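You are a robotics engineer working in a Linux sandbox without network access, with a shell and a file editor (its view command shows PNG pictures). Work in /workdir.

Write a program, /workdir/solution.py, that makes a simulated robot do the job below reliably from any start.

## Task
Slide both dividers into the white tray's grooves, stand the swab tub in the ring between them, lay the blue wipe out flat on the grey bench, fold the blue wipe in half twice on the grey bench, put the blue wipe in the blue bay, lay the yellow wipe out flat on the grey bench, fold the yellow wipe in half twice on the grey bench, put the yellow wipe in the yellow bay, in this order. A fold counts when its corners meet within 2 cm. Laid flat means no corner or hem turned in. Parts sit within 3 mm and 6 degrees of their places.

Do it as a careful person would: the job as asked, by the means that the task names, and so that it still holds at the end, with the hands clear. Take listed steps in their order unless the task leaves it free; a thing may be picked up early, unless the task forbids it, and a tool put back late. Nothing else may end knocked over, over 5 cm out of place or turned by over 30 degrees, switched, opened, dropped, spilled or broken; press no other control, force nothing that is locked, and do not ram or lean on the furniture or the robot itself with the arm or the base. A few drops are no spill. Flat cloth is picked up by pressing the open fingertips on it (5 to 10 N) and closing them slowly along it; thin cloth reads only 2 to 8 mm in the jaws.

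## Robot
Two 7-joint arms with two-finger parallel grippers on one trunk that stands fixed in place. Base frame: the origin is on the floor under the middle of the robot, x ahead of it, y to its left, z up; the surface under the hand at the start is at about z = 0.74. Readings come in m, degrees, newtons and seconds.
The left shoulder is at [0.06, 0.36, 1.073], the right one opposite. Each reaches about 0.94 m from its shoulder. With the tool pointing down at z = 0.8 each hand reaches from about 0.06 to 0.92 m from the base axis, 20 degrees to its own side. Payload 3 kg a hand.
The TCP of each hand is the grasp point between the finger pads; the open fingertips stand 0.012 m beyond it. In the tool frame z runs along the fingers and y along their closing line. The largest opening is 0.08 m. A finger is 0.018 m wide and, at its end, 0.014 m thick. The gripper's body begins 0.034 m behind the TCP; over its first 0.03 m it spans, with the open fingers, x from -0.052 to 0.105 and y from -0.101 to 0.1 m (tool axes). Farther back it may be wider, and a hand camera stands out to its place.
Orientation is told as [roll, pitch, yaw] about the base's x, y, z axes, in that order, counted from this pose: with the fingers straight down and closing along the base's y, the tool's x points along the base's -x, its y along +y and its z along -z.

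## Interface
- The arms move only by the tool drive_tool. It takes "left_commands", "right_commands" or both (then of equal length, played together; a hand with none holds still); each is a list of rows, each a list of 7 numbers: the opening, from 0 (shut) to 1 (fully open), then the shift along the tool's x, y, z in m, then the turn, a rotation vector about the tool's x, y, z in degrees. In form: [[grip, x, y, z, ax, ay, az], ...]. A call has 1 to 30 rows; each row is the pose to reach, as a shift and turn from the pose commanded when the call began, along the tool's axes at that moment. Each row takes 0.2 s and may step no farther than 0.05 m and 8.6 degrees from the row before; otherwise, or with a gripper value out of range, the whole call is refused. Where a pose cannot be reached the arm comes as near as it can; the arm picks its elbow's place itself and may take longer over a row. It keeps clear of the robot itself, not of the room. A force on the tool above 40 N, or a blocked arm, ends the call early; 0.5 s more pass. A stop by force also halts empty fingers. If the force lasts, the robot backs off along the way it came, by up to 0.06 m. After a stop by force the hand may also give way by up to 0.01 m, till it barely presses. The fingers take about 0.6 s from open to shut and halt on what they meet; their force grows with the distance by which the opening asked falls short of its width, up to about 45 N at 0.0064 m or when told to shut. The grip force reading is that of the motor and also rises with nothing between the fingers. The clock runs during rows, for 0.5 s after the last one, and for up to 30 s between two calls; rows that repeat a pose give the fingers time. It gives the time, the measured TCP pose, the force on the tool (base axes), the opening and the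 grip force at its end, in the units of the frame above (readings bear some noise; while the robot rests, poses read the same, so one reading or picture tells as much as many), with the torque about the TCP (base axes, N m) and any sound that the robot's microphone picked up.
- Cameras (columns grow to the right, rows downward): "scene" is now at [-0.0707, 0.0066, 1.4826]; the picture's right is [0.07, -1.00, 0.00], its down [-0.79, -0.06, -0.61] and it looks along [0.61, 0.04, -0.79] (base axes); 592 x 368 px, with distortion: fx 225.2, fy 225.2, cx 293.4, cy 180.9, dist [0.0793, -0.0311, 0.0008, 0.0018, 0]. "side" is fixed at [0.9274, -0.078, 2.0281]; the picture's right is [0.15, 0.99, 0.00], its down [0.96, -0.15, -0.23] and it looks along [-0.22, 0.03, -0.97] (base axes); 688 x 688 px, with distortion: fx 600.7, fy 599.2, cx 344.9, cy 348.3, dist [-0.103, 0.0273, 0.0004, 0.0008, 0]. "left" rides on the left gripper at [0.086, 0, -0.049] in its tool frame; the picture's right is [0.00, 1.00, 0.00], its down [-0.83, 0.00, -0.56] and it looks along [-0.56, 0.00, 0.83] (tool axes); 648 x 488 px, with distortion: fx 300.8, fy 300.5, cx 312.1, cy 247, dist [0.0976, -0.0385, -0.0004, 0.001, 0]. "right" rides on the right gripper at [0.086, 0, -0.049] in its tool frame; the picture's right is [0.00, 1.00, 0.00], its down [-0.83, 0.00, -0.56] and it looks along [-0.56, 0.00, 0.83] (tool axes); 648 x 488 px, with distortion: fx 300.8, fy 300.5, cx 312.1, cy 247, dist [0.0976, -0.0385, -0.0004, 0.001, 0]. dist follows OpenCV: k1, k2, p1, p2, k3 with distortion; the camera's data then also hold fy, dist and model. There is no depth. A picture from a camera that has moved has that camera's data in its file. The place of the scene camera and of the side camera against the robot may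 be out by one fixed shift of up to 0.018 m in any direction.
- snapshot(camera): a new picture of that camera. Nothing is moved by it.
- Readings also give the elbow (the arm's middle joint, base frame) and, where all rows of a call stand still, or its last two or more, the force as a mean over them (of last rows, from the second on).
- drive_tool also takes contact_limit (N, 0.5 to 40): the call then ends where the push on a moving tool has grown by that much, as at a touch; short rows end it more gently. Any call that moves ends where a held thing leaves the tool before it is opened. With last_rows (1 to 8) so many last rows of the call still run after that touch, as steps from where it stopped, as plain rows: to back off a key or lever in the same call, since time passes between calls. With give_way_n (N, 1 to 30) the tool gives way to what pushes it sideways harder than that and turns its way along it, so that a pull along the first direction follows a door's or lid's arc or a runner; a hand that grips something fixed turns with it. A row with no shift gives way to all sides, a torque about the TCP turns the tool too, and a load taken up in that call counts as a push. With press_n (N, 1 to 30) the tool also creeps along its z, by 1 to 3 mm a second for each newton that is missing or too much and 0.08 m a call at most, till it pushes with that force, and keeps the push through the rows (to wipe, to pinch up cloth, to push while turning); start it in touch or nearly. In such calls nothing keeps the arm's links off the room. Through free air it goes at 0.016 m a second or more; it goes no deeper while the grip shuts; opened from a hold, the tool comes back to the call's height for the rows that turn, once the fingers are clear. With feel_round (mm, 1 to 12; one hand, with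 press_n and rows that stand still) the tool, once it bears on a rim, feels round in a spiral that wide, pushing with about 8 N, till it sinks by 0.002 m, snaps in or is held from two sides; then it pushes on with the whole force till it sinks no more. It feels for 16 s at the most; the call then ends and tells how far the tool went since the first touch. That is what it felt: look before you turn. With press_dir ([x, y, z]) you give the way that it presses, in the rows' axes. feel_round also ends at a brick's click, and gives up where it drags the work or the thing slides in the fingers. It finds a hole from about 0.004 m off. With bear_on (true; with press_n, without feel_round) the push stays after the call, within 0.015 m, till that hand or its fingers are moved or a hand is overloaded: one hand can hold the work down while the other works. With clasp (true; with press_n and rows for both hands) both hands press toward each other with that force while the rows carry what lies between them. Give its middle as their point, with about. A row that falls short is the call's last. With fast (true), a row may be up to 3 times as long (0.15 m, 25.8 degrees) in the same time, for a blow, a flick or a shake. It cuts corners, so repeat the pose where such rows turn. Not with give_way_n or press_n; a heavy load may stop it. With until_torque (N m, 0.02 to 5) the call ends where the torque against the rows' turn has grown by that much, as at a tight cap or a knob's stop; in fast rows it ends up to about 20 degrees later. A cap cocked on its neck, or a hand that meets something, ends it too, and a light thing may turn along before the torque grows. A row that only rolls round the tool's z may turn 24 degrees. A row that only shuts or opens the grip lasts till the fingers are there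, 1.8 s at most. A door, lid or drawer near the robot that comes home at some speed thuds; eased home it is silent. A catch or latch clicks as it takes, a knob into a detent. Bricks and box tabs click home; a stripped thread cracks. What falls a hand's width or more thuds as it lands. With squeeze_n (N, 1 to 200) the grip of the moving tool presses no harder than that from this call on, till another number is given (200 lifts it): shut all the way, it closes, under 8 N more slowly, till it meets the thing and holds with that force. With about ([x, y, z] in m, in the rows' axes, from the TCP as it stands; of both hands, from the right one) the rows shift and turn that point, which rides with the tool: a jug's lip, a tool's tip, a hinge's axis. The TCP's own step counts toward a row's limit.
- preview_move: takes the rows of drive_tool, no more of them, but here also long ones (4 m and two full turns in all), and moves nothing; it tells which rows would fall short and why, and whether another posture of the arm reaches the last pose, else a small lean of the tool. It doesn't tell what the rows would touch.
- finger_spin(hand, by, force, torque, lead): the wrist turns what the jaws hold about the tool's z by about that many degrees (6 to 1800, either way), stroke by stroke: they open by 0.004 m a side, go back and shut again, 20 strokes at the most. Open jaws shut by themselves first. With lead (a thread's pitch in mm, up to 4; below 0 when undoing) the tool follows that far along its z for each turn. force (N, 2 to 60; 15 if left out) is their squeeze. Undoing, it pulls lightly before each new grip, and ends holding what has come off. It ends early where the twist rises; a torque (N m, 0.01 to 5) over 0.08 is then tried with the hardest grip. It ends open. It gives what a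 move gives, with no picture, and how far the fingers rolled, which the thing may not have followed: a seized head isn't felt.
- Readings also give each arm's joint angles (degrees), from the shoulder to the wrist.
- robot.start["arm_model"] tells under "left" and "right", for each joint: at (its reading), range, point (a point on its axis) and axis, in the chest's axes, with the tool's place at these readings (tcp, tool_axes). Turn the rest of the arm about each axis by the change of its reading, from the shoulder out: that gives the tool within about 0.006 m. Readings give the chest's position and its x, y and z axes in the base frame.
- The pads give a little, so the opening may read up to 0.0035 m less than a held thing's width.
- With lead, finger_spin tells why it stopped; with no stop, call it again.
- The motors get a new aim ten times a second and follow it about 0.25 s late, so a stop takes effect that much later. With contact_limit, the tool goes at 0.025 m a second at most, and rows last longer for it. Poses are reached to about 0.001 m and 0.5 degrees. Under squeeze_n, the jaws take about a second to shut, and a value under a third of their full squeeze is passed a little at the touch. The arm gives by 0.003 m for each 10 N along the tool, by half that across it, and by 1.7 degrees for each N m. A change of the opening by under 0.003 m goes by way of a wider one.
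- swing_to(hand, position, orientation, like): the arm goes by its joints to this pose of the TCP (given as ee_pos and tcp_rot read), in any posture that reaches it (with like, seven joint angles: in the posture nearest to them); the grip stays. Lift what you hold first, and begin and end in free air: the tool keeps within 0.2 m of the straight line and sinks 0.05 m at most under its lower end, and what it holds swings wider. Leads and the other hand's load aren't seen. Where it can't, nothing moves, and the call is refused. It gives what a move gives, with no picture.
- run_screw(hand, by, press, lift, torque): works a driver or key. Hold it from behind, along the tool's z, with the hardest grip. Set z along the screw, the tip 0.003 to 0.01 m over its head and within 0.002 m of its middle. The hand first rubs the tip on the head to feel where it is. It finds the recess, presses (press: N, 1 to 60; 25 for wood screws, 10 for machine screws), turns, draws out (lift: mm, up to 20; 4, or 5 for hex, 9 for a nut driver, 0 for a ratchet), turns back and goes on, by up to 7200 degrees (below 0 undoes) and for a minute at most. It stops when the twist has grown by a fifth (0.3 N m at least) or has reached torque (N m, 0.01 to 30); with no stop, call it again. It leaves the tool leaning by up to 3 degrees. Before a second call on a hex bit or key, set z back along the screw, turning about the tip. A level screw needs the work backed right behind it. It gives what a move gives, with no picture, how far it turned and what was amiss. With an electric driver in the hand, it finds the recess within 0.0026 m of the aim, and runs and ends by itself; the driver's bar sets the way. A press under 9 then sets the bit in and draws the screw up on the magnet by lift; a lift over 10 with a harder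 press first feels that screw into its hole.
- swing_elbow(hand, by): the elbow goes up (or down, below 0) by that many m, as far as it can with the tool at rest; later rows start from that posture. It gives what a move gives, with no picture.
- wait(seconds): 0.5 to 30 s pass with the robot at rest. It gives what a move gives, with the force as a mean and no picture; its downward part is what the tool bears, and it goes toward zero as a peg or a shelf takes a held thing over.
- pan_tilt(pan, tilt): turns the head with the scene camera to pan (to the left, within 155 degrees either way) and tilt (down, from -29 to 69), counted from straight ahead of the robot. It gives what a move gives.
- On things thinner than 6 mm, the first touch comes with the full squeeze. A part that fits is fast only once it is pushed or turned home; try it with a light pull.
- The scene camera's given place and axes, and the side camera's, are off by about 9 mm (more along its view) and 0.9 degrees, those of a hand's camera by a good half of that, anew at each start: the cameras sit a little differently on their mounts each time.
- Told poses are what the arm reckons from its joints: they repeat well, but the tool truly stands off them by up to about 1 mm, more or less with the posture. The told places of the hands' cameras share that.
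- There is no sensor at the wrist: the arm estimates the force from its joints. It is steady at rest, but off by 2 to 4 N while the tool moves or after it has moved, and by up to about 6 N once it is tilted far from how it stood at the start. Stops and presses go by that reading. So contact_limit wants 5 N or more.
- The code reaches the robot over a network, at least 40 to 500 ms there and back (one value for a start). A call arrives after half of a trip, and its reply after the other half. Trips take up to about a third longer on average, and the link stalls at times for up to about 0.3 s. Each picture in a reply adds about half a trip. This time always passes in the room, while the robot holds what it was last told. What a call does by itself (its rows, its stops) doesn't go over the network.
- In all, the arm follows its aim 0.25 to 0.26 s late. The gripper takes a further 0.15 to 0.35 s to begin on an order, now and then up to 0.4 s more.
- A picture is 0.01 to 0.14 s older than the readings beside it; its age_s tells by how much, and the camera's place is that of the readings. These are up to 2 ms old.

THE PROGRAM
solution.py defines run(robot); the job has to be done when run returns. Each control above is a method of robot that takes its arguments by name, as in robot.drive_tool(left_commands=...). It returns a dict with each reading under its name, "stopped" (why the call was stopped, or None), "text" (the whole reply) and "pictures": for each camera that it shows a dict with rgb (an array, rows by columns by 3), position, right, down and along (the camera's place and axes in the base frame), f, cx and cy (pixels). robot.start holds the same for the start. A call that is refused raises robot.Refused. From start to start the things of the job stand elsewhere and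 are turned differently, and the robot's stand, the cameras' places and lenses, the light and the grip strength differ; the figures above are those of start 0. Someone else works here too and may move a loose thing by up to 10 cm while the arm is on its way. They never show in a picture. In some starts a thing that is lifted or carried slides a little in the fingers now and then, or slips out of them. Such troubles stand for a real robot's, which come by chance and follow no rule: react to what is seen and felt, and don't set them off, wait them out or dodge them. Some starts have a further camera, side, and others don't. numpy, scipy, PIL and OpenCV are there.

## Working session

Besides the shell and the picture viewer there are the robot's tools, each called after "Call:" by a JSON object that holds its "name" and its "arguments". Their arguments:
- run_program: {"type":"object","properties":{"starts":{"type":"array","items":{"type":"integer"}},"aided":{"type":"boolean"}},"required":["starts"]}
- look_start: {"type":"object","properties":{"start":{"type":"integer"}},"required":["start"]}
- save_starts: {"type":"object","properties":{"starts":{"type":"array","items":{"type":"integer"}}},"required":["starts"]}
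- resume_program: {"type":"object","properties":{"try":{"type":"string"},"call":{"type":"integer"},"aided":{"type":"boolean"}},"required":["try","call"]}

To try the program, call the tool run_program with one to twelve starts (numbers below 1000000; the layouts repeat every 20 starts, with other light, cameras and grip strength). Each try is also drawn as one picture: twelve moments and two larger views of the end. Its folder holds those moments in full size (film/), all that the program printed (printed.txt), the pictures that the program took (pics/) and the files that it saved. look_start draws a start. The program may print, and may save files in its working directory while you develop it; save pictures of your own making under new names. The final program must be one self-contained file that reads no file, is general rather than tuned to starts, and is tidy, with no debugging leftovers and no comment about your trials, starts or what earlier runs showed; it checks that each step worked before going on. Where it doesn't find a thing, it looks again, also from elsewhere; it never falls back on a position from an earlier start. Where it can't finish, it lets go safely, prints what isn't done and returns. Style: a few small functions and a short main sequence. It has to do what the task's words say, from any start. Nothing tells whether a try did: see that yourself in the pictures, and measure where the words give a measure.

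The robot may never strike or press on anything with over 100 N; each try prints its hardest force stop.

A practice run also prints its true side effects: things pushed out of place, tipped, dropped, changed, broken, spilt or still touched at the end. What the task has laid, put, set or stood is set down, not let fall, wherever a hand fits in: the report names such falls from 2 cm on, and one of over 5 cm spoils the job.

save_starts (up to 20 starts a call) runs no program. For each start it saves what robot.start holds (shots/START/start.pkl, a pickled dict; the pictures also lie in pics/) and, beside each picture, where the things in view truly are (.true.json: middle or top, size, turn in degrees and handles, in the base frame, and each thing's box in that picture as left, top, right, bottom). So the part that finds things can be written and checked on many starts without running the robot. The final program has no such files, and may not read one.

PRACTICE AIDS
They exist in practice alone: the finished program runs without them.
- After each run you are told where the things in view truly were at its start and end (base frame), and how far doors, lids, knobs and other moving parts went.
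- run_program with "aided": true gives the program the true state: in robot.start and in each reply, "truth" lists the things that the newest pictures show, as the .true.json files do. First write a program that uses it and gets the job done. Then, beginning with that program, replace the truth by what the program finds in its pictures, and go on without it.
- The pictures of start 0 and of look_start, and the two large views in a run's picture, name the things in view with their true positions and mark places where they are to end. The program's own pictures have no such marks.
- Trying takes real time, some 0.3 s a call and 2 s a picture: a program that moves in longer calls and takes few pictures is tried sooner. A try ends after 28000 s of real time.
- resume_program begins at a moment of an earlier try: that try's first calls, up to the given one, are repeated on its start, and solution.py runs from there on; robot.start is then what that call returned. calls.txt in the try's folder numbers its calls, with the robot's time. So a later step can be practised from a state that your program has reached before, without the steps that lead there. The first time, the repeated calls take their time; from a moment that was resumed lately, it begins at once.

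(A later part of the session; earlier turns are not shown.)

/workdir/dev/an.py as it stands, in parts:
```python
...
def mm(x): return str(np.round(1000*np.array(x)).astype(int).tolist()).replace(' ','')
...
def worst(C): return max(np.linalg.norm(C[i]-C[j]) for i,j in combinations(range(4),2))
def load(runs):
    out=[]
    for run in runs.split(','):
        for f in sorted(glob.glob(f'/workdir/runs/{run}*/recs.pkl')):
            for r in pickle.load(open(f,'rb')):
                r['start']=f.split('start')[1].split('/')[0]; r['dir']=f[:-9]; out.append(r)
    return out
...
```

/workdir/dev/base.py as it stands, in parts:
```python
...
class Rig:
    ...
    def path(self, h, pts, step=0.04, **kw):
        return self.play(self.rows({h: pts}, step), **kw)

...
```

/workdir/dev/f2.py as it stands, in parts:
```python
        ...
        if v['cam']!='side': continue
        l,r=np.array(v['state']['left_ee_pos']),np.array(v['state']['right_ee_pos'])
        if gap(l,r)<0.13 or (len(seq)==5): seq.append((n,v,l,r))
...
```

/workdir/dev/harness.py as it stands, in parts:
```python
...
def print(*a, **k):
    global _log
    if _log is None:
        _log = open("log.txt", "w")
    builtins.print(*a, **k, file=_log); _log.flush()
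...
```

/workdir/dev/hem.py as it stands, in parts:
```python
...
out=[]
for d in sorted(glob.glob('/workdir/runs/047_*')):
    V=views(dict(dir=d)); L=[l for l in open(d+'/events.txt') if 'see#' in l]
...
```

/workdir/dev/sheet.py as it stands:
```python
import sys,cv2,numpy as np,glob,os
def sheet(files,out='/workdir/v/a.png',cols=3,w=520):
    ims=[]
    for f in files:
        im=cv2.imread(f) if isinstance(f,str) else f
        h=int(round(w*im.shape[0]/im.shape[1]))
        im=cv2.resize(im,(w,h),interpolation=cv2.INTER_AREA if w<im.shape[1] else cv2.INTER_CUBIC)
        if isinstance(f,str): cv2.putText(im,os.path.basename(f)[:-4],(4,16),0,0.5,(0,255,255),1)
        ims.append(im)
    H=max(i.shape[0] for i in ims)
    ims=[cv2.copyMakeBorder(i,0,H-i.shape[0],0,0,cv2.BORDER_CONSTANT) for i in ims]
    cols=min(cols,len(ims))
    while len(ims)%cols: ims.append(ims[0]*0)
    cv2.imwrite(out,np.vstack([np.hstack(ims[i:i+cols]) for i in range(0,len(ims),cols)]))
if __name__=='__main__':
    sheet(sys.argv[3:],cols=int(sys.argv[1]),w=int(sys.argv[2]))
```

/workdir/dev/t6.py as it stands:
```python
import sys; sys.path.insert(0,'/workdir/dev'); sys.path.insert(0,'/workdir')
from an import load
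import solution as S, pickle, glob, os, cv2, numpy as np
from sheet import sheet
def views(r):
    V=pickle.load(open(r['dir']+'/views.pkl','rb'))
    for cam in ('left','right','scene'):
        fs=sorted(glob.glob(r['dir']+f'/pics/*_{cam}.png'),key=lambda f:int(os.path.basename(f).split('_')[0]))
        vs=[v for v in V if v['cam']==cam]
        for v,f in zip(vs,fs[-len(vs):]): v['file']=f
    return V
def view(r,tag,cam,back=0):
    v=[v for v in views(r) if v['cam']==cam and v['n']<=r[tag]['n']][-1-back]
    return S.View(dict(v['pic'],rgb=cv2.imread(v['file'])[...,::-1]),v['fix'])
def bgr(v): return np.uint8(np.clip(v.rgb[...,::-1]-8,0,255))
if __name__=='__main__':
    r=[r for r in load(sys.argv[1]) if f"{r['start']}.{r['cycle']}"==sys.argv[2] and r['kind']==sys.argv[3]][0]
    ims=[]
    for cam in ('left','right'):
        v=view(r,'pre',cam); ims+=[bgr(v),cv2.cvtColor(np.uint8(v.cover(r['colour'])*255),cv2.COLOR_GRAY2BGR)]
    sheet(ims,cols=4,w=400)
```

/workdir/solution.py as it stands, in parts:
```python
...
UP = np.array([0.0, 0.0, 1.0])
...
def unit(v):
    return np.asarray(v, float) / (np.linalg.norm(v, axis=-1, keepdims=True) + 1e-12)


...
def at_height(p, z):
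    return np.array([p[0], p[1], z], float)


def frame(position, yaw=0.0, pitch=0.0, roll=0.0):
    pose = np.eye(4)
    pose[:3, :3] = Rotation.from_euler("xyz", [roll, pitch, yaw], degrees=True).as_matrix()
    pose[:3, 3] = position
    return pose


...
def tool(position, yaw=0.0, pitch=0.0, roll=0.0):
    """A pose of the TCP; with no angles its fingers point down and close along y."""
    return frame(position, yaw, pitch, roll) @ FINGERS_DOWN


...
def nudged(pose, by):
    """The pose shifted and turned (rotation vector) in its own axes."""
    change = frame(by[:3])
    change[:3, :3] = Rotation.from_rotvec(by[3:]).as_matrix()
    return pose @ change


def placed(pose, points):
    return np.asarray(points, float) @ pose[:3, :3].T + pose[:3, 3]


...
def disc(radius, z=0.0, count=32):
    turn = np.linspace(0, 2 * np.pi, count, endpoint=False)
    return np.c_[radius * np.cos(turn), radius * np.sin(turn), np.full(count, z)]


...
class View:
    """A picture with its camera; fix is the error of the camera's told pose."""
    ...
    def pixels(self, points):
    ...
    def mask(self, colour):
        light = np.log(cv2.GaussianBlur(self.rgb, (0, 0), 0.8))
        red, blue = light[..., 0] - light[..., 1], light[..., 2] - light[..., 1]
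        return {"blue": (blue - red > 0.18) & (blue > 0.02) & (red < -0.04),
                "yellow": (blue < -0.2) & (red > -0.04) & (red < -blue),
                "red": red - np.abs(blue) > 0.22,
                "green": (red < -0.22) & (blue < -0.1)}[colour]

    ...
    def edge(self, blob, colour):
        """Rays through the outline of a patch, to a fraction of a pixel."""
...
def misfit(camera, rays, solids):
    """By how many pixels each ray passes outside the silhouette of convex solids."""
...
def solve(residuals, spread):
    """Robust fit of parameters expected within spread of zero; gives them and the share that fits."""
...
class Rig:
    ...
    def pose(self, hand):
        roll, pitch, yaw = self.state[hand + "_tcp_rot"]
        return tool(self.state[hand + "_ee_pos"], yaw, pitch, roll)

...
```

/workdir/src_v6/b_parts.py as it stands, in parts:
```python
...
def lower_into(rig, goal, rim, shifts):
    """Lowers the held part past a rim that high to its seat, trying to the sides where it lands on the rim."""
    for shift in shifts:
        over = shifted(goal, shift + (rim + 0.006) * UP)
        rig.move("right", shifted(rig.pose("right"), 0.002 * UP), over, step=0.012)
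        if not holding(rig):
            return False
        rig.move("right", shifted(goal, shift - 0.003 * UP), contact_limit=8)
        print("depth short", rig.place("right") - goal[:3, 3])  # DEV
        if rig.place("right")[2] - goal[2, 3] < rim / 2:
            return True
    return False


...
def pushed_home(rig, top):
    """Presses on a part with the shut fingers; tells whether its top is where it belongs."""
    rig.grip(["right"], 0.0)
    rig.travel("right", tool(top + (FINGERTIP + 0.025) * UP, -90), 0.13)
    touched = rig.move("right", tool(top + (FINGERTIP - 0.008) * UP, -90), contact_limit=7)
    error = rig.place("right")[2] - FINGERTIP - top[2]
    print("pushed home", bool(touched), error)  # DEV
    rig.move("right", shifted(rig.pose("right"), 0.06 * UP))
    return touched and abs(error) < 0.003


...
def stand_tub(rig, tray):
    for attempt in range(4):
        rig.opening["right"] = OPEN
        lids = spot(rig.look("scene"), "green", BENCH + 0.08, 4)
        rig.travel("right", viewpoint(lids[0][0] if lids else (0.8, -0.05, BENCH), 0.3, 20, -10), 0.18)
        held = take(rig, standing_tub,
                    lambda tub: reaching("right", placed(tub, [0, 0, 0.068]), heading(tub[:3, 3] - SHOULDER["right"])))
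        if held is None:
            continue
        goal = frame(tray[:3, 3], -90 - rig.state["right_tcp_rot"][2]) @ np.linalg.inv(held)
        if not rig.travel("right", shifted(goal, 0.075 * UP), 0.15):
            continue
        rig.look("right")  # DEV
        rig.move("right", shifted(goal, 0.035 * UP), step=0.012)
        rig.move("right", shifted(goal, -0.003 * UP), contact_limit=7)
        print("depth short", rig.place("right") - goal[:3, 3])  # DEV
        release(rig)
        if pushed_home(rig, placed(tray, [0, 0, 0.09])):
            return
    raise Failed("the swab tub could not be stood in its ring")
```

```bash
cd /workdir && grep -H "held thing left" runs/04[5-8]*/log.txt | cut -c1-200 | sed 's/j\[[^]]*\]//g' | head -20; grep -H "in hand change" runs/04[57]*/log.txt | cut -c6-110 | awk 'NR%2==1{a=$0} NR%2==0{sub(/.*change/,""); print a, $0}' | sed 's/log.txt:in hand change//' | cut -c1-150; grep -h "leant" runs/04[78]*/log.txt | cut -c1-220 | head; grep -c "!!" runs/048*/log.txt | tr '\n' ' '
```

```text
runs/045_start114/log.txt:[141] t243.0  l:[0.384,-0.0076,0.7542][0.0,-1.6,-92.4] F[1.7,0.7,-0.2] w0.0036 ey0.21  r:[0.3804,-0.1089,0.7539][-0.1,-1.2,87.6] F[-0.7,0.3,1.6] w0.0
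runs/045_start114/log.txt:[197] t325.9  l:[0.4595,0.1092,0.7565][0.3,-9.1,-62.5] F[1.7,-1.2,2.3] w0.0066 ey0.27  r:[0.5112,0.0131,0.7594][-0.4,-9.0,117.7] F[-3.0,-1.8,2.2] w0.0
runs/045_start118/log.txt:[133] t248.0  l:[0.3973,0.0566,0.7563][0.4,-9.1,-86.7] F[1.0,-1.6,1.3] w0.007 ey0.25  r:[0.4032,-0.0345,0.7559][0.2,-8.9,93.2] F[-0.2,-1.6,1.4] w0.0067
runs/045_start119/log.txt:[200] t378.3  l:[0.3974,0.0568,0.7566][0.2,-9.3,-87.1] F[0.3,-0.5,2.3] w0.0067 ey0.26  r:[0.4018,-0.0333,0.7558][-0.1,-9.2,93.3] F[-0.4,-1.4,0.0] w0.0
runs/045_start120/log.txt:[375] t671.8  l:[0.3979,0.0569,0.7563][-0.2,-9.1,-87.5] F[3.1,-1.0,2.2] w0.0078 ey0.27  r:[0.4027,-0.0336,0.7557][-0.3,-8.9,92.6] F[1.3,-0.4,2.6] w0.
runs/045_start133/log.txt:[151] t257.6  l:[0.3992,0.0555,0.758][0.2,-8.7,-87.6] F[0.6,1.3,3.4] w0.0055 ey0.25  r:[0.4031,-0.0343,0.7558][-0.3,-9.0,92.7] F[-0.1,-0.2,-1.3] w0.007
runs/047_start125/log.txt:[542] t995.1  l:[0.3989,0.0564,0.7567][0.0,-9.2,-87.0] F[-2.8,3.4,2.9] w0.0073 ey0.28  r:[0.4041,-0.0354,0.7559][-0.2,-8.9,93.2] F[-0.3,-0.3,1.4] w0.
runs/047_start126/log.txt:[167] t278.1  l:[0.4016,0.0553,0.7564][0.2,-9.1,-86.5] F[0.5,0.8,2.7] w0.0065 ey0.27  r:[0.4062,-0.0346,0.7553][-0.3,-9.1,93.4] F[1.4,-0.3,1.0] w0.01
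runs/047_start126/log.txt:[524] t979.1  l:[0.3877,-0.0761,0.7541][-0.2,0.1,-45.0] F[-0.6,-0.1,2.7] w0.0071 ey0.28   !! stopped in row 7 (left hand): the held thing left the too
runs/047_start127/log.txt:[370] t777.7  l:[0.4567,-0.0284,0.7563][-0.1,-0.5,-45.0] F[1.8,-0.4,2.6] w0.0035 ey0.32   !! stopped in row 8 (left hand): the held thing left the to
runs/047_start129/log.txt:[86] t139.6  l:[0.3127,0.0005,0.7557][0.1,-0.1,-45.4] F[0.8,-0.1,2.2] w0.0064 ey0.20   !! stopped in row 7 (left hand): the held thing left the tool; 
runs/047_start131/log.txt:[368] t785.0  l:[0.3938,0.0573,0.7566][0.5,-9.4,-88.0] F[2.2,0.4,0.9] w0.0076 ey0.28  r:[0.3974,-0.0331,0.7555][-0.1,-8.9,92.5] F[-0.5,0.2,0.7] w0.00
runs/047_start135/log.txt:[192] t329.9  l:[0.398,0.0618,0.7577][0.0,-9.4,-86.7] F[-2.8,-0.7,2.3] w0.0094 ey0.28  r:[0.4023,-0.028,0.7557][0.1,-9.0,93.0] F[0.0,-0.5,1.9] w0.007
runs/047_start135/log.txt:[306] t544.6  l:[0.4471,0.1151,0.7558][0.2,-0.4,-45.3] F[-1.9,0.0,0.8] w0.004 ey0.34   !! stopped in row 8 (left hand): the held thing left the tool;
runs/047_start135/log.txt:[485] t874.8  l:[0.4334,0.1031,0.7566][0.3,-0.8,-45.0] F[-2.7,0.6,2.4] w0.004 ey0.32   !! stopped in row 8 (left hand): the held thing left the tool; 
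runs/047_start140/log.txt:[194] t358.1  l:[0.4679,-0.0537,0.7567][0.1,0.0,-45.0] F[0.2,0.1,2.8] w0.0034 ey0.25   !! stopped in row 8 (left hand): the held thing left the tool;
runs/048_start101/log.txt:[56] t107.4  l:[0.3465,0.0586,0.7566][0.0,-8.7,-86.0] F[-0.2,1.3,2.9] w0.002 ey0.26  r:[0.3559,-0.0463,0.7554][-0.2,-8.9,94.4] F[2.0,0.8,1.6] w0.004
runs/048_start101/log.txt:[138] t258.6  l:[0.3479,0.0551,0.7587][0.4,-9.2,-85.8] F[-1.6,-1.0,3.0] w0.0128 ey0.28  r:[0.3531,-0.0417,0.7572][-0.1,-8.7,94.4] F[0.6,-0.4,4.2] w0.01
runs/048_start101/log.txt:[164] t310.5  l:[0.3456,0.0578,0.7575][0.4,-9.3,-86.3] F[-0.3,0.2,3.4] w0.0051 ey0.32  r:[0.3547,-0.0452,0.7563][-0.4,-9.1,93.9] F[0.3,0.9,2.9] w0.007 
runs/048_start101/log.txt:[286] t568.5  l:[0.385,0.1554,0.7557][-0.2,0.0,19.7] F[-1.6,0.7,4.2] w0.0095 ey0.11   !! stopped in row 9 (left hand): the held thing left the tool
045_start112/ [ 0.0013 -0.0011 -0.0019  0.3759  0.2172  0.475 ]  [ 0.0009 -0.0021 -0.0019  0.5324  0.7574  0.3258]
045_start114/ [ 0.0015 -0.0004 -0.0017  0.4812  0.5161  0.5486]  [ 0.0011 -0.0007 -0.0009  0.4325  1.846   0.1854]
045_start115/ [ 0.0003 -0.0005 -0.0006  0.4624  0.3274  0.2123]  [-0.0006  0.     -0.0008  0.3921  1.2642  0.2428]
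045_start116/ [ 0.0017 -0.0013 -0.0018  0.3951  0.361   0.4047]  [ 0.0018 -0.001  -0.0016  0.4225  0.6209  0.315 ]
045_start117/ [-0.0001 -0.0009 -0.0003  0.4409  0.1973  0.4161]  [ 0.     -0.     -0.0002  0.5387  1.4894  0.1281]
045_start118/ [ 0.0009 -0.0018 -0.0014  0.3884  0.0309  0.4775]  [ 0.0016 -0.0013 -0.0014  0.5339  0.5855  0.2809]
045_start119/ [ 0.0017 -0.0009 -0.0007  0.5096  0.3249  0.3763]  [ 0.001  -0.0008 -0.      0.5089  1.4262  0.1122]
045_start120/ [ 0.0004 -0.0009 -0.0001  0.4915  0.351   0.3757]  [ 0.0002 -0.0016  0.0005  0.4368  1.1589  0.2208]
045_start121/ [ 0.0001 -0.0001 -0.0008  0.3651  0.6663  0.1895]  [-0.0004 -0.0002 -0.0031  0.1987  2.2992  0.2572]
045_start122/ [-0.0001 -0.0007 -0.0005  0.4075 -0.1151  0.4108]  [-0.0001  0.0002 -0.0002  0.5623  0.7004  0.4195]
045_start130/ [ 0.0018 -0.0018 -0.0008  0.3548  0.1747  0.2818]  [ 0.0019 -0.0025 -0.0016  0.3504  0.7319  0.3154]
045_start133/ [-0.0015  0.0007 -0.0001  0.2615  0.384   0.2829]  [-0.0012  0.0004 -0.0001  0.453   0.7043  0.3531]
047_start123/ [ 0.0002 -0.0004 -0.0003  0.279   0.4526  0.3115]  [ 0.     -0.0002 -0.0002  0.3682  1.0091  0.1183]
047_start124/ [-0.     -0.0007 -0.0007  0.3913  0.3832  0.2708]  [ 0.0012 -0.0006 -0.0007  0.4964  0.9969  0.2988]
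047_start125/ [-0.0003 -0.001   0.      0.6349  0.0716  0.285 ]  [ 0.     -0.0009 -0.      0.5002  0.9024  0.3214]
047_start126/ [ 0.0003 -0.0016 -0.0046  0.5247  0.205   0.5149]  [-0.0001 -0.0017 -0.0004  0.537   0.9513  0.4283]
047_start127/ [ 0.0004 -0.0016 -0.0014  0.4892 -0.027   0.4813]  [ 0.0007 -0.0021 -0.0021  0.5463  0.5187  0.5763]
047_start128/ [ 0.     -0.0019 -0.0012  0.7843  0.1506  0.4146]  [-0.0002 -0.0005 -0.001   0.4577  0.7359  0.3879]
047_start129/ [-0.0004  0.0003 -0.0003  0.4539  0.309   0.222 ]  [-0.0009  0.0017 -0.      0.4856  1.167   0.2764]
047_start131/ [-0.0008  0.0001 -0.001   0.5359  0.5161  0.2572]  [-0.0009 -0.0004 -0.0012  0.5805  0.9557  0.2691]
047_start134/ [ 0.0009  0.     -0.0015  0.3285  0.3612  0.3742]  [-0.0006  0.0002 -0.0004  0.3424  3.6217  0.3195]
047_start135/ [-0.0005 -0.0008  0.0007  0.5256  0.5534  0.2995]  [-0.001  -0.0003  0.0005  0.3027  1.7765  0.2349]
047_start140/ [-0.      0.      0.0001  0.5337  0.1175  0.3887]  [-0.      0.0002 -0.0004  0.4938  0.5924  0.3403]
047_start153/ [-0.0003 -0.0001 -0.0013  0.3544 -0.0153  0.4209]  [-0.0015  0.0014 -0.0006  0.5497  0.3967  0.4722]
[278] t588.6  l:[0.3943,0.0597,0.7826][-0.6,-8.8,-88.0] F[0.5,-0.4,1.1] w0.0668 ey0.29 j[10,23,24,148,-16,6,-39] r:[0.3964,-0.0327,0.7811][0.5,-8.6,91.6] F[-0.4,-0.2,0.0] w0.0664 ey-0.20 j[56,22,-7,141,43,13,-84]  !! the
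[279] t590.1  l:[0.3956,0.06,0.7753][-0.6,-8.9,-87.9] F[1.2,0.7,0.9] w0.0668 ey0.29 j[12,24,22,147,-16,5,-38] r:[0.3984,-0.0329,0.7753][0.5,-8.6,91.6] F[-0.4,-0.4,-0.3] w0.0664 ey-0.20 j[55,24,-6,141,44,12,-85]  !! the l
runs/048_start101/log.txt:4 runs/048_start102/log.txt:1 runs/048_start103/log.txt:2 runs/048_start106/log.txt:2 runs/048_start111/log.txt:4 runs/048_start117/log.txt:0 runs/048_start118/log.txt:2 runs/048_start119/log.txt:0 runs/048_start124/log.txt:0 runs/048_start129/log.txt:1 runs/048_start135/log.txt:2 runs/048_start140/log.txt:2 
```

```bash
cd /workdir && grep -H "pushed home\|depth short" runs/04[57]*/log.txt | sed 's/runs\/04._start//; s/\/log.txt:/ /; s/depth short//; s/pushed home//' | awk '{k=$1; $1=""; gsub(/[\[\]]/,""); n=split($0,a," "); s=""; for(i=1;i<=n;i++) s=s" "(a[i]~/True|False/? substr(a[i],1,1): sprintf("%.1f",1000*a[i])); o[k]=o[k]" |"s} END{for(k in o) print k,o[k]}' | sort; grep -h '!!' runs/048*/log.txt | grep -o '!! .*' | sed 's/[-0-9.]\+/N/g' | cut -c1-150 | sort | uniq -c
```

```text
112  | 0.9 0.7 0.5 | T 2.0 | 0.0 0.5 0.3 | T 1.9 | 0.0 -0.4 1.8 | T 1.9
114  | 0.5 0.7 0.1 | T 1.4 | 0.7 0.0 0.5 | T 1.4 | 0.2 -0.4 2.4 | T 1.7
115  | -0.1 -0.1 0.1 | T 0.9 | 0.2 -0.5 0.2 | T 0.9 | -0.2 0.3 7.7 | T 1.0
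116  | 0.5 0.5 0.1 | T 2.3 | 1.0 0.5 0.2 | T 2.1 | 0.7 0.3 8.9 | T 2.0
117  | 0.5 1.2 -0.1 | T 0.1 | 0.2 -0.5 -0.0 | T 0.1 | -0.6 0.3 8.5 | T 0.1
118  | 1.0 -0.1 0.3 | T 2.3 | 0.5 0.3 0.5 | T 2.0 | 0.1 0.1 2.0 | T 2.3
119  | 0.5 -0.4 0.5 | T 1.2 | -0.0 0.2 0.4 | T 1.0 | 0.3 0.1 1.1 | T 1.1
120  | 0.2 0.2 -0.2 | T 0.4 | 0.1 0.2 0.7 | T 0.3 | 0.1 -1.0 0.0 | T 0.4
121  | 0.1 0.4 -0.3 | T 1.2 | 0.3 -0.3 -0.2 | T 0.9 | 0.5 0.3 2.7 | T 1.2
122  | -0.0 -0.5 0.3 | T 1.3 | 0.8 -0.1 0.6 | T 1.0 | -0.0 -0.8 7.4 | T 1.0
123  | 0.6 0.6 0.1 | T 1.2 | 1.1 0.4 -0.1 | T 1.1 | 0.4 -0.2 0.2 | T 1.3
124  | 0.1 0.5 0.1 | T 0.5 | 0.2 0.1 -0.1 | T 0.9 | -0.0 -0.3 0.8 | T 0.8
125  | 0.6 -0.3 4.1 | T 0.4 | 0.2 0.4 -0.1 | T 0.6 | 0.5 1.6 33.0 | T 0.5
126  | 0.5 -0.3 0.3 | T 0.4 | -0.5 0.1 0.3 | T 0.4 | 0.2 -0.9 0.6 | T 0.3
127  | -0.2 0.2 0.5 | T 1.6 | 0.4 0.3 -0.2 | T 1.6 | 0.4 -0.4 8.2 | T 1.8
128  | 0.3 0.2 -0.2 | T 1.2 | 0.9 0.1 0.1 | T 1.3 | -0.2 -0.6 1.1 | T 1.2
129  | 0.3 0.4 -0.3 | T -0.0 | 0.2 0.3 -0.1 | T 0.3 | 0.2 0.4 7.1 | T 0.2
130  | 0.7 0.4 0.3 | T 1.0 | 0.9 0.5 -0.4 | T 0.9 | -0.0 -0.6 1.6 | T 1.1
131  | 0.2 0.2 0.1 | T 0.9 | 0.3 -0.3 0.1 | T 0.9 | 0.0 -0.1 8.0 | T 1.0
133  | 0.1 0.1 -0.4 | T 0.2 | 0.6 0.0 -0.1 | T 0.3 | 0.5 0.1 0.0 | T 0.4
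134  | -0.4 0.1 3.8 | T 1.6 | 0.5 -0.8 0.5 | T 1.8 | 0.0 -0.6 1.6 | T 1.6
135  | 0.0 -0.2 0.6 | T 0.5 | 0.8 0.1 0.4 | T 0.3 | -0.1 -0.6 7.2 | T 6.3 | -0.4 -0.0 5.6 | T 0.5
140  | 0.8 0.1 0.3 | T 0.8 | 0.7 0.3 -0.0 | T 0.9 | 0.3 -0.5 0.3 | T 1.0
153  | 0.8 -0.3 0.0 | T 2.2 | 0.4 -0.5 -0.3 | T 2.4 | 0.5 -0.1 1.4 | T 2.5
      4 !! left hand out of reach, approached as far as the arm can: row N (row N: the arm would meet the other arm; short by N m and N degrees)
      1 !! right hand out of reach, approached as far as the arm can: row N (row N: the arm would meet the other arm; short by N m and N degrees)
      1 !! stopped in row N (left hand): the force on the tool passed its limit at N N (the readings are from after the stop); the commanded pose is now the m
     10 !! stopped in row N (left hand): the held thing left the tool; the commanded pose is now the measured one
      4 !! stopped in row N (right hand): the held thing left the tool; the commanded pose is now the measured one
```

```bash
cd /workdir && python3 - <<'EOF'
import glob,pickle,numpy as np
for f in sorted(glob.glob('runs/0[2-4]*/views.pkl')):
    V=pickle.load(open(f,'rb')); last={}; out=[]
    for k,v in enumerate(V):
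        for t in v['truth'] or []:
            n=t['name']; c=t.get('centre')
            if c is None or 'divider' in n: continue
            c=np.array(c)
            if n in last and np.linalg.norm(c-last[n])>0.008:
                if ('wipe' in n and c[0]>0.56 and last[n][0]>0.56 and c[1]>-0.05) or ('tub' in n and np.linalg.norm(c[:2]-[.64,-.3])>0.07) or 'tray' in n or 'rest' in n:
                    out.append(f"{n.split()[0]}@{v['n']} {np.round(1000*(c-last[n])).astype(int).tolist()}")
            last[n]=c
    if out: print(f.split('/')[1],*out[:4])
EOF
grep -B8 "0.033 *\]" runs/047_start125/log.txt | cut -c1-200 | sed 's/j\[[^]]*\]//g'
```

```text
024_start21 swab@49 [-59, 10, -24]
033_start71 swab@28 [-120, -31, 0]
034_start74 swab@28 [-368, -85, 0] swab@40 [-16, -27, 0] swab@58 [-31, 30, 0] swab@120 [2, -10, 0]
037_start93 blue@83 [-128, -6, -4]
042_start100 white@258 [-25, -11, 0] white@261 [-9, 7, 0] white@268 [16, 3, 0] white@399 [9, -1, 0]
042_start111 swab@171 [-107, -30, 0]
047_start124 white@201 [5, 10, 0] white@319 [-3, -9, 0]
047_start125 white@65 [1, -22, 0] white@194 [5, 9, 0] white@196 [-4, 9, 0] white@199 [0, 12, 0]
047_start126 white@375 [5, 10, 0]
047_start127 white@522 [3, 11, 0]
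047_start128 white@322 [6, -13, 0]
fit green [[0.8718, -0.0375, 0.74, -0.0, 0.0, -0.0]] 0.49
[49] t70.9  r:[0.8715,-0.0379,0.8083][-0.1,-34.9,21.5] F[0.0,-0.6,1.3] w0.0658 ey-0.24 
[50] t72.8  r:[0.8713,-0.0379,0.8076][-0.1,-34.9,21.5] F[0.7,-0.5,2.3] w0.0391 ey-0.24 
[51] t74.2  r:[0.8724,-0.0375,0.8379][-0.1,-34.9,21.5] F[-0.1,-0.9,2.6] w0.0391 ey-0.24 
[52] t78.2  r:[0.6385,-0.2972,0.8863][-0.1,-34.9,-89.8] F[0.2,-1.5,0.7] w0.0394 ey-0.14 
[53] snap right #14
[54] t79.7  r:[0.6399,-0.293,0.8516][0.3,-35.3,-90.2] F[3.6,2.7,11.5] w0.0391 ey-0.13 
[55] t80.8 {'contact_limit': 7} r:[0.6393,-0.2951,0.8446][0.2,-34.5,-90.3] F[0.8,0.3,4.4] w0.0391 ey-0.13   !! stopped in row 1 (right hand): the force on the tool changed by
depth short [0.0005 0.0016 0.033 ]
```

```bash
cd /workdir/dev && cat > tub.py <<'EOF'
from t6 import *
import re,builtins
ims=[]
for d in sorted(glob.glob('/workdir/runs/047_*')):
    L=open(d+'/log.txt').read().split('\n'); i=[k for k,l in enumerate(L) if l.startswith('depth short')][2]
    k=int(re.search(r'#(\d+)',L[i-3])[1]); v=views(dict(dir=d))[k]
    t=[t for t in v['truth'] if 'tub' in t['name']]
    builtins.print(d[-3:],v['state']['right_ee_pos'],v['state']['right_tcp_rot'],{a:b for a,b in t[0].items() if a in('centre','size','tilt','top_z')} if t else None,L[i][12:])
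    im=cv2.imread(v['file']); cv2.putText(im,d[-3:],(4,30),0,1,(0,0,255),2); ims.append(im)
sheet(ims[:6],cols=3,w=480)
EOF
python3 tub.py; sed -n '/^\[55\]/,/^\[66\]/p' ../runs/047_start125/log.txt | cut -c1-130 | sed 's/j\[[^]]*\]*//g'
```

```text
123 [0.6394, -0.297, 0.8879] [0.5, 0.0, -90.1] {'centre': [0.639, -0.296, 0.864], 'size': [0.042, 0.042, 0.09], 'tilt': 0} [ 0.0004 -0.0002  0.0002]
124 [0.6391, -0.2996, 0.8854] [-0.5, -4.8, -89.8] {'centre': [0.639, -0.298, 0.862], 'size': [0.042, 0.042, 0.09], 'tilt': 0} [-0.     -0.0003  0.0008]
125 [0.6385, -0.2972, 0.8863] [-0.1, -34.9, -89.8] {'centre': [0.638, -0.3, 0.862], 'size': [0.042, 0.042, 0.09], 'tilt': 10} [0.0005 0.0016 0.033 ]
126 [0.6375, -0.2978, 0.8855] [0.1, -25.2, -90.2] {'centre': [0.638, -0.296, 0.863], 'size': [0.042, 0.042, 0.09], 'tilt': 0} [ 0.0002 -0.0009  0.0006]
127 [0.6392, -0.298, 0.8852] [-0.3, -24.9, -89.7] {'centre': [0.639, -0.296, 0.862], 'size': [0.042, 0.042, 0.09], 'tilt': 0} [ 0.0004 -0.0004  0.0082]
128 [0.6399, -0.2986, 0.8865] [0.1, -10.0, -89.8] {'centre': [0.64, -0.297, 0.864], 'size': [0.042, 0.042, 0.09], 'tilt': 0} [-0.0002 -0.0006  0.0011]
129 [0.6391, -0.2977, 0.8886] [-0.1, 0.0, -90.0] {'centre': [0.639, -0.296, 0.865], 'size': [0.042, 0.042, 0.09], 'tilt': 0} [0.0002 0.0004 0.0071]
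131 [0.6399, -0.2983, 0.8845] [0.1, 0.4, -89.7] {'centre': [0.64, -0.296, 0.861], 'size': [0.042, 0.042, 0.09], 'tilt': 0} [ 0.     -0.0001  0.008 ]
134 [0.6422, -0.3, 0.8839] [0.1, 0.4, -89.7] {'centre': [0.642, -0.298, 0.862], 'size': [0.042, 0.042, 0.09], 'tilt': 0} [ 0.     -0.0006  0.0016]
135 [0.6389, -0.297, 0.8878] [-0.2, 0.2, -90.0] {'centre': [0.639, -0.295, 0.864], 'size': [0.042, 0.042, 0.09], 'tilt': 0} [-0.0001 -0.0006  0.0072]
140 [0.6402, -0.2994, 0.8879] [0.3, -10.0, -89.9] {'centre': [0.64, -0.297, 0.865], 'size': [0.042, 0.042, 0.09], 'tilt': 1} [ 0.0003 -0.0005  0.0003]
153 [0.6419, -0.3481, 0.8866] [0.1, 0.1, -90.2] {'centre': [0.641, -0.347, 0.863], 'size': [0.042, 0.042, 0.09], 'tilt': 0} [ 0.0005 -0.0001  0.0014]
[55] t80.8 {'contact_limit': 7} r:[0.6393,-0.2951,0.8446][0.2,-34.5,-90.3] F[0.8,0.3,4.4] w0.0391 ey-0.13 
depth short [0.0005 0.0016 0.033 ]
[56] t82.4  r:[0.6394,-0.2952,0.8448][0.2,-34.4,-90.3] F[0.2,0.3,-0.2] w0.0601 ey-0.13 
[57] t83.4  r:[0.6381,-0.2962,0.9139][0.3,-34.7,-90.3] F[0.6,0.2,0.4] w0.0601 ey-0.14 
[58] t85.0  r:[0.6394,-0.2962,0.914][-0.2,-34.9,-90.0] F[0.3,-0.3,-0.2] w0.0 ey-0.14 
[59] t86.9  r:[0.6382,-0.2972,0.8706][-0.1,-0.2,-89.9] F[0.1,0.1,0.2] w0.0 ey-0.23 
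[60] t88.8 {'contact_limit': 7} r:[0.6394,-0.2965,0.8465][0.3,0.1,-90.1] F[-0.2,0.2,1.4] w0.0 ey-0.23   !
pushed home True 0.0004890433208752931
[61] t89.8  r:[0.6394,-0.2968,0.9056][0.3,0.2,-90.2] F[-0.2,0.0,0.1] w0.0 ey-0.25 
[62] t93.0  r:[0.5996,-0.4005,0.9206][0.1,0.1,0.0] F[-0.2,-1.2,0.3] w0.0 ey-0.32 
[63] t94.7  r:[0.4595,-0.3606,0.8202][-0.1,0.0,9.9] F[0.6,-0.2,0.4] w0.0798 ey-0.32 
[64] t97.8  l:[0.5983,-0.1472,0.9438][0.1,-0.1,-19.9] F[-1.0,0.2,1.0] w0.08 ey0.19 
[65] snap left #15
[66] t100.7  l:[0.5993,-0.1477,0.9444][0.0,-10.0,-85.2] F[-1.2,0.6,0.6] w0.08 ey0.23 
```

View /workdir/v/a.png

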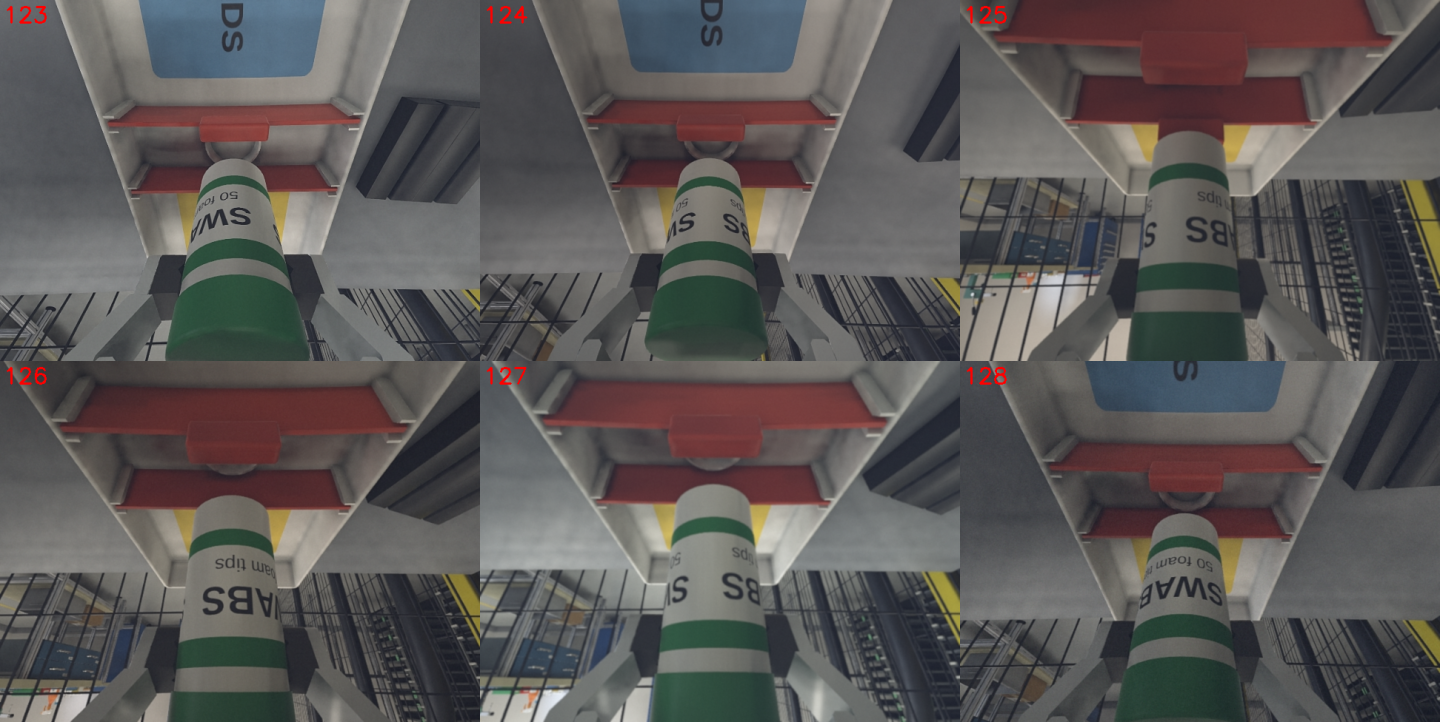

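```bash
cd /workdir/dev && cat > tub2.py <<'EOF'
from t6 import *
from solution import *
import re,builtins
D=[]
for d in sorted(glob.glob('/workdir/runs/04[57]_*')):
    L=open(d+'/log.txt').read().split('\n'); i=[k for k,l in enumerate(L) if l.startswith('depth short')][2]
    k=int(re.search(r'#(\d+)',L[i-3])[1]); v=views(dict(dir=d))[k]
    t=[t for t in v['truth'] if 'tub' in t['name']][0]
    vw=S.View(dict(v['pic'],rgb=cv2.imread(v['file'])[...,::-1]),v['fix'])
    r,p,y=v['state']['right_tcp_rot']; hand=tool(v['state']['right_ee_pos'],y,p,r)
    blobs=vw.blobs('green',300)[:3]
    rays=np.concatenate([vw.edge(b,'green') for b in blobs])
    D.append((d[-3:],vw,hand,rays,t))
def mis(camera,rays,solids):
    gaps=[]
    for solid in solids:
        seen=placed(np.linalg.inv(camera),solid)
        sides=ConvexHull(seen[:,:2]/np.maximum(seen[:,2:],0.01),qhull_options="QJ").equations
        gaps.append((rays@sides.T).max(1))
    gaps=np.array(gaps)
    return 300*np.take_along_axis(gaps,np.abs(gaps).argmin(0)[None],0)[0]
# heights of the band edges on the side facing the camera
for n,vw,hand,rays,t in D[:24:3]:
    c=np.array(t['centre'])-[0,0,.045]; u=unit(at_height(vw.pose[:3,3]-c,0)); zs=np.arange(0,0.09,0.0002)
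    px=vw.pixels(c+0.0202*u+zs[:,None]*UP); m=cv2.remap(np.float32(vw.mask('green')),np.float32([px]),None,cv2.INTER_LINEAR)[0]>0.5
    builtins.print(n,np.round(1000*zs[1:][m[1:]!=m[:-1]],1))
pickle.dump(D,open('tubs.pkl','wb'))
EOF
python3 tub2.py
python3 - <<'EOF'
import sys; sys.path.insert(0,'/workdir/dev')
from an import *
for r in load('047'):
    if r['kind']=='bay':
        V=pickle.load(open(r['dir']+'/views.pkl','rb')); o=[]
        for tag in ('held','down','open','off','post'):
            if tag not in r: continue
            t=[t for v in V if v['n']<=r[tag]['n'] for t in v['truth'] if 'tray' in t['name']][-1]; o.append(mm(np.array(t['centre'][:2])-[.64,-.298]))
        print(r['start'],r['colour'],r['par'],*o,'W',mm(worst(r['pre']['C'])),mm(worst(r['post']['C'])), 'mid',mm(r['post']['C'].mean(0)-[.64,-.298,.744]))
EOF
```

```text
112 [18.4 26.2 60.  67.8 74.  84. ]
116 [19.  26.2 59.6 67.4 73.6 79.4]
119 [20.8 27.8 61.2 68.8 75.  89.8]
122 [18.8 25.8 60.4 68.2 74.6 82.4]
123 [18.6 26.  60.4 68.4 74.4]
126 [19.2 26.8 61.  68.8 75.2 81.2]
129 [19.8 26.8 61.4 69.  75.2 88.4]
135 [19.4 26.4 61.2 69.  75.  87. ]
123 blue {'depth': 0.022, 'h': 0.042} [0,0] [0,0] [0,0] [0,0] [0,1] W 12 19 mid [85,159,19]
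123 yellow {'depth': 0.028, 'h': 0.004} [0,1] [0,1] [0,1] [0,-4] [0,-4] W 18 15 mid [60,-176,7]
123 yellow {'depth': 0.028, 'h': 0.02} [0,-4] [0,-4] [0,-4] [0,-5] [0,-5] W 39 40 mid [45,-182,8]
124 blue {'depth': 0.022, 'h': 0.02} [0,-1] [0,-1] [0,-1] [5,9] [5,9] W 14 13 mid [83,174,7]
124 yellow {'depth': 0.028, 'h': 0.004} [5,9] [5,9] [2,0] [6,0] [6,0] W 11 8 mid [68,-173,4]
125 blue {'depth': 0.022, 'h': 0.004} [1,-22] [6,-13] [2,-4] [2,8] [4,9] W 13 15 mid [70,177,6]
125 yellow {'depth': 0.022, 'h': 0.004} [4,9] [5,5] [1,-5] [1,-5] [1,-5] W 9 27 mid [60,-182,5]
126 blue {'depth': 0.022, 'h': 0.02} [-1,0] [-1,0] [-1,0] [4,10] [4,10] W 25 17 mid [56,195,4]
127 blue {'depth': 0.022, 'h': 0.042} [0,-1] [0,-1] [0,-1] [0,-1] [0,0] W 17 18 mid [58,189,5]
127 yellow {'depth': 0.028, 'h': 0.042} [0,0] [0,0] [0,0] [0,0] [0,0] W 23 32 mid [56,-182,4]
127 blue {'depth': 0.022, 'h': 0.02} [0,0] [0,0] [0,0] [3,11] [3,11] W 20 17 mid [71,188,8]
128 blue {'depth': 0.028, 'h': 0.02} [0,0] [0,0] [0,0] [0,4] [0,4] W 21 17 mid [62,188,4]
128 yellow {'depth': 0.022, 'h': 0.02} [0,4] [0,4] [0,3] [6,-10] [6,-10] W 11 13 mid [71,-190,8]
131 blue {'depth': 0.028, 'h': 0.042} [0,0] [0,0] [0,0] [0,0] [0,0] W 20 21 mid [75,178,3]
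131 yellow {'depth': 0.028, 'h': 0.02} [0,0] [0,0] [0,0] [1,-3] [1,-3] W 17 15 mid [61,-188,5]
134 blue {'depth': 0.022, 'h': 0.004} [1,-1] [1,-1] [3,5] [6,10] [6,10] W 13 16 mid [72,180,5]
134 yellow {'depth': 0.028, 'h': 0.042} [6,10] [6,10] [6,10] [6,10] [7,5] W 15 16 mid [86,-169,5]
135 blue {'depth': 0.028, 'h': 0.042} [1,-1] [1,-1] [1,-1] [1,-1] [1,-1] W 13 24 mid [75,176,5]
153 blue {'depth': 0.028, 'h': 0.004} [2,-50] [2,-50] [2,-50] [3,-47] [3,-47] W 13 14 mid [59,138,7]
153 yellow {'depth': 0.028, 'h': 0.042} [3,-47] [3,-47] [3,-47] [3,-47] [3,-47] W 10 25 mid [74,-236,3]
153 blue {'depth': 0.028, 'h': 0.042} [3,-47] [3,-47] [3,-47] [3,-47] [3,-47] W 21 12 mid [73,130,6]
```

```bash
cd /workdir/dev && cat > tub3.py <<'EOF'
from t6 import *
from solution import *
import re,builtins
D=pickle.load(open('tubs.pkl','rb'))
def model(r): return [np.r_[disc(q,a),disc(q,b)] for q,a,b in ((0.021,0.0745,0.09),(r,0.0607,0.0685),(r,0.019,0.0265))]
for r in (0.0195,0.02,0.0205):
  out=[]
  for n,vw,hand,rays,t in D:
    g=frame(hand[:3,3],-90); M=[m-[0,0,.068] for m in model(r)]
    t0=time.time()
    x,share=solve(lambda x: misfit(vw.pose,rays,[placed(nudged(g,x),s) for s in M]),[0.003,0.001,0.006,0.01,0.1,1e-5])
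    p=nudged(g,x); c=placed(p,[0,0,-.023])
    out.append([*(1000*(c-t['centre'])),*np.degrees(x[3:5]),share,*(1000*(placed(g,[0,0,-.023])-t['centre'])),time.time()-t0])
    if r==0.02: builtins.print(n,np.round(out[-1],1),t['tilt'])
  builtins.print(r,np.round(np.median(out,0),2),np.round(np.std(out,0),2))
EOF
python3 tub3.py
```

```text
0.0195 [-0.81 -0.7  -0.71  0.18  2.71  0.4   0.05 -1.6   0.55  0.08] [0.88 5.64 8.25 1.63 6.74 0.11 0.36 1.07 0.84 0.02]
112 [-1.1  0.3 -0.6  0.2 -0.8  0.6 -0.3 -1.7  0.2  0.1] 0
114 [-0.6  1.8  8.  -0.4 -0.2  0.4  0.  -0.4  1.2  0.1] 0
115 [ 1.1  2.7  5.8  1.2  5.4  0.3  0.7 -0.9 -0.4  0.1] 0
116 [-0.1 -0.  -0.4  0.3 -2.   0.6  0.1 -2.3 -0.3  0.1] 0
117 [-0.9  1.1  4.5  0.5  7.8  0.4 -0.4 -1.7  1.9  0.1] 0
118 [-1.1 -3.2 -3.5 -0.2  1.9  0.5  0.1 -0.4  1.   0.1] 0
119 [-1.3  1.6 11.7 -0.3  6.3  0.3  0.5 -0.8  0.6  0.1] 0
120 [ -2.2 -17.6 -19.2   2.4  20.8   0.3  -0.1  -0.8   0.6   0.1] 0
121 [ -0.9 -11.1 -10.9   2.6  12.6   0.3  -0.2  -1.4   2.8   0.1] 1
122 [-0.3  0.7 -0.1 -0.1 -0.7  0.6 -0.5 -2.9  0.3  0.1] 0
130 [-1.3 -1.9 -2.8 -0.1  1.2  0.4 -0.2 -1.  -0.7  0.1] 0
133 [-0.   0.2  6.5 -0.2  1.9  0.4 -0.4 -1.6  0.6  0.1] 0
123 [-0.1  2.5  5.4  0.2  7.   0.4  0.4 -1.   0.9  0. ] 0
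124 [ -0.2 -11.6 -13.3  -0.2   9.3   0.3   0.1  -1.6   0.4   0.1] 0
125 [ 1.3  0.2  0.6 -0.2 -8.7  0.1  0.5  2.8  1.3  0.1] 10
126 [-1.5 -1.2 -0.9 -0.1  2.1  0.6 -0.5 -1.8 -0.5  0. ] 0
127 [-1.2  0.9  0.  -0.3 -0.4  0.6  0.2 -2.   0.2  0.1] 0
128 [-1.4 -5.4 -7.2  2.4  7.6  0.4 -0.1 -1.6 -0.5  0.1] 0
129 [ -2.8 -19.8 -25.3   5.4  27.7   0.2   0.1  -1.7   0.6   0.1] 0
131 [ 0.9 -1.1  5.9  0.2  2.4  0.4 -0.1 -2.3  0.5  0.1] 0
134 [ 0.1 -6.2 -8.9  0.2  4.7  0.3  0.2 -2.  -1.1  0.1] 0
135 [-0.8 -0.7 -1.1  0.1  1.1  0.4 -0.1 -2.   0.8  0.1] 0
140 [ 0.2 -7.3 -6.9  3.   8.7  0.3  0.2 -2.4 -0.1  0.1] 1
153 [ 0.9  1.5  4.3  0.3  7.   0.4  0.9 -1.1  0.6  0.1] 0
0.02 [-0.69 -0.38 -0.5   0.19  3.54  0.39  0.05 -1.6   0.55  0.08] [1.   6.1  8.63 1.4  7.36 0.13 0.36 1.07 0.84 0.02]
0.0205 [-0.71 -1.18 -0.72  0.09  5.46  0.38  0.05 -1.6   0.55  0.07] [1.   6.1  8.42 1.51 7.06 0.11 0.36 1.07 0.84 0.02]
```

```bash
cd /workdir/dev && cat t9.py; python3 t9.py 047 hop | cut -c1-150; python3 - <<'EOF'
from an import *
import collections
g=collections.defaultdict(list)
for r in load('048'):
    if r['kind']=='hang': g[r['par']['depth'],r['par']['op']]+=list(r['held']['widths']) if 'held' in r else [0]
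for k,w in sorted(g.items()): w=np.array(w); print(k,len(w),'miss',(w==0).sum(),'thin',np.mean(w[w>0]<0.0033).round(2))
EOF
```

```text
import sys; sys.path.insert(0,'/workdir/dev')
from an import *
import cv2
rows=[]
for r in load(sys.argv[1]):
    if r['kind'] in sys.argv[2:] and 'post' in r and 'quad' in r['post']:
        s=r['post']; q=s['quad']; C=s['C']
        if r['kind']=='F1':
            if not r['pairs']: continue
            W=max(np.linalg.norm(C[i]-C[j]) for i,j in r['pairs']); q=np.roll(q,-(q@way(45)).argmax(),0)
        else: W=worst(C); q=np.roll(q,-(q@way(135)).argmax(),0)
        sides=np.linalg.norm(q-np.roll(q,-1,0),axis=1)
        st=np.array([cv2.pointPolygonTest(np.float32(q[:,:2]),(float(p[0]),float(p[1])),True) for p in s['rim'][::3]])
        blunt=np.linalg.norm(q[:,None,:2]-s['rim'],axis=2).min(1)
        rows.append((W,f"{r['start']}.{r['cycle']} {r['kind']} W{mm(W)} {mm(sides)} dg{mm(np.linalg.norm(q[:2]-q[2:],axis=1))} sh{s['share']:.3f} st{mm([st.min(),st.max()])} bl{mm(blunt)}"))
for w,t in sorted(rows): print(t)
125.1 hop W9 [125,124,125,121] dg[178,172] sh0.258 st[-1,2] bl[3,1,3,2]
153.1 hop W10 [124,124,125,119] dg[173,174] sh0.256 st[-1,1] bl[0,1,2,2]
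124.1 hop W11 [124,123,126,122] dg[175,175] sh0.259 st[-1,2] bl[1,2,3,3]
128.1 hop W11 [124,124,124,122] dg[176,174] sh0.259 st[-2,2] bl[2,1,2,3]
123.0 hop W12 [123,125,126,125] dg[178,175] sh0.263 st[-2,2] bl[3,2,3,3]
125.0 hop W13 [123,123,125,126] dg[175,176] sh0.262 st[-4,2] bl[2,2,2,3]
135.0 hop W13 [129,123,125,125] dg[176,178] sh0.265 st[-3,3] bl[1,4,3,4]
153.0 hop W13 [122,121,127,116] dg[171,173] sh0.249 st[-2,4] bl[0,6,4,3]
134.0 hop W13 [125,123,125,129] dg[178,177] sh0.266 st[-2,3] bl[4,2,2,3]
124.0 hop W14 [125,123,123,124] dg[177,173] sh0.258 st[-2,3] bl[3,1,2,5]
134.1 hop W15 [124,123,124,124] dg[175,175] sh0.259 st[-2,2] bl[1,2,3,3]
131.1 hop W17 [127,123,124,125] dg[178,176] sh0.264 st[-3,2] bl[3,2,3,2]
127.0 hop W17 [123,120,125,126] dg[175,175] sh0.260 st[-3,2] bl[3,1,2,3]
123.1 hop W18 [122,124,125,123] dg[176,173] sh0.258 st[-3,3] bl[2,2,4,4]
131.0 hop W20 [125,123,126,122] dg[176,174] sh0.260 st[-3,2] bl[3,3,3,2]
127.2 hop W20 [126,122,124,126] dg[174,178] sh0.261 st[-2,5] bl[4,7,3,2]
153.2 hop W21 [123,123,123,125] dg[174,176] sh0.258 st[-2,1] bl[2,2,2,2]
128.0 hop W21 [124,124,127,119] dg[175,175] sh0.258 st[-7,2] bl[4,3,3,3]
124.2 hop W22 [133,123,120,123] dg[181,172] sh0.262 st[-3,6] bl[7,2,4,1]
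125.2 hop W22 [123,112,129,129] dg[181,167] sh0.250 st[-3,8] bl[11,4,11,3]
127.1 hop W23 [121,122,125,122] dg[174,172] sh0.253 st[-6,4] bl[5,2,3,3]
124.2 hop W25 [133,123,121,123] dg[182,170] sh0.261 st[-3,8] bl[8,2,5,1]
126.0 hop W25 [125,123,126,127] dg[175,180] sh0.266 st[-4,2] bl[3,2,2,4]
125.2 hop W25 [124,114,128,130] dg[180,170] sh0.254 st[-3,6] bl[9,5,10,3]
124.2 hop W30 [138,137,122,113] dg[173,187] sh0.267 st[-4,18] bl[1,22,3,1]
126.1 hop W31 [127,124,123,148] dg[187,181] sh0.280 st[-2,17] bl[22,0,2,3]
124.2 hop W31 [140,124,123,124] dg[187,175] sh0.272 st[-12,10] bl[12,10,2,1]
124.2 hop W36 [131,135,125,118] dg[180,179] sh0.267 st[-10,14] bl[6,17,6,2]
123.2 hop W39 [121,123,124,125] dg[175,174] sh0.257 st[-4,3] bl[1,3,4,3]
124.2 hop W41 [143,118,123,131] dg[190,174] sh0.272 st[-2,14] bl[19,2,3,1]
126.1 hop W64 [123,125,125,147] dg[186,182] sh0.282 st[-10,15] bl[18,0,3,5]
126.0 hop W122 [92,107,235,238] dg[125,305] sh0.273 st[-20,30] bl[3,10,1,114]
126.0 hop W134 [130,176,126,143] dg[201,206] sh0.310 st[-11,29] bl[11,42,26,10]
(0.02, 0.03) 50 miss 2 thin 0.75
(0.02, 0.042) 52 miss 1 thin 0.59
(0.028, 0.03) 70 miss 4 thin 0.91
(0.028, 0.042) 56 miss 2 thin 0.54
```

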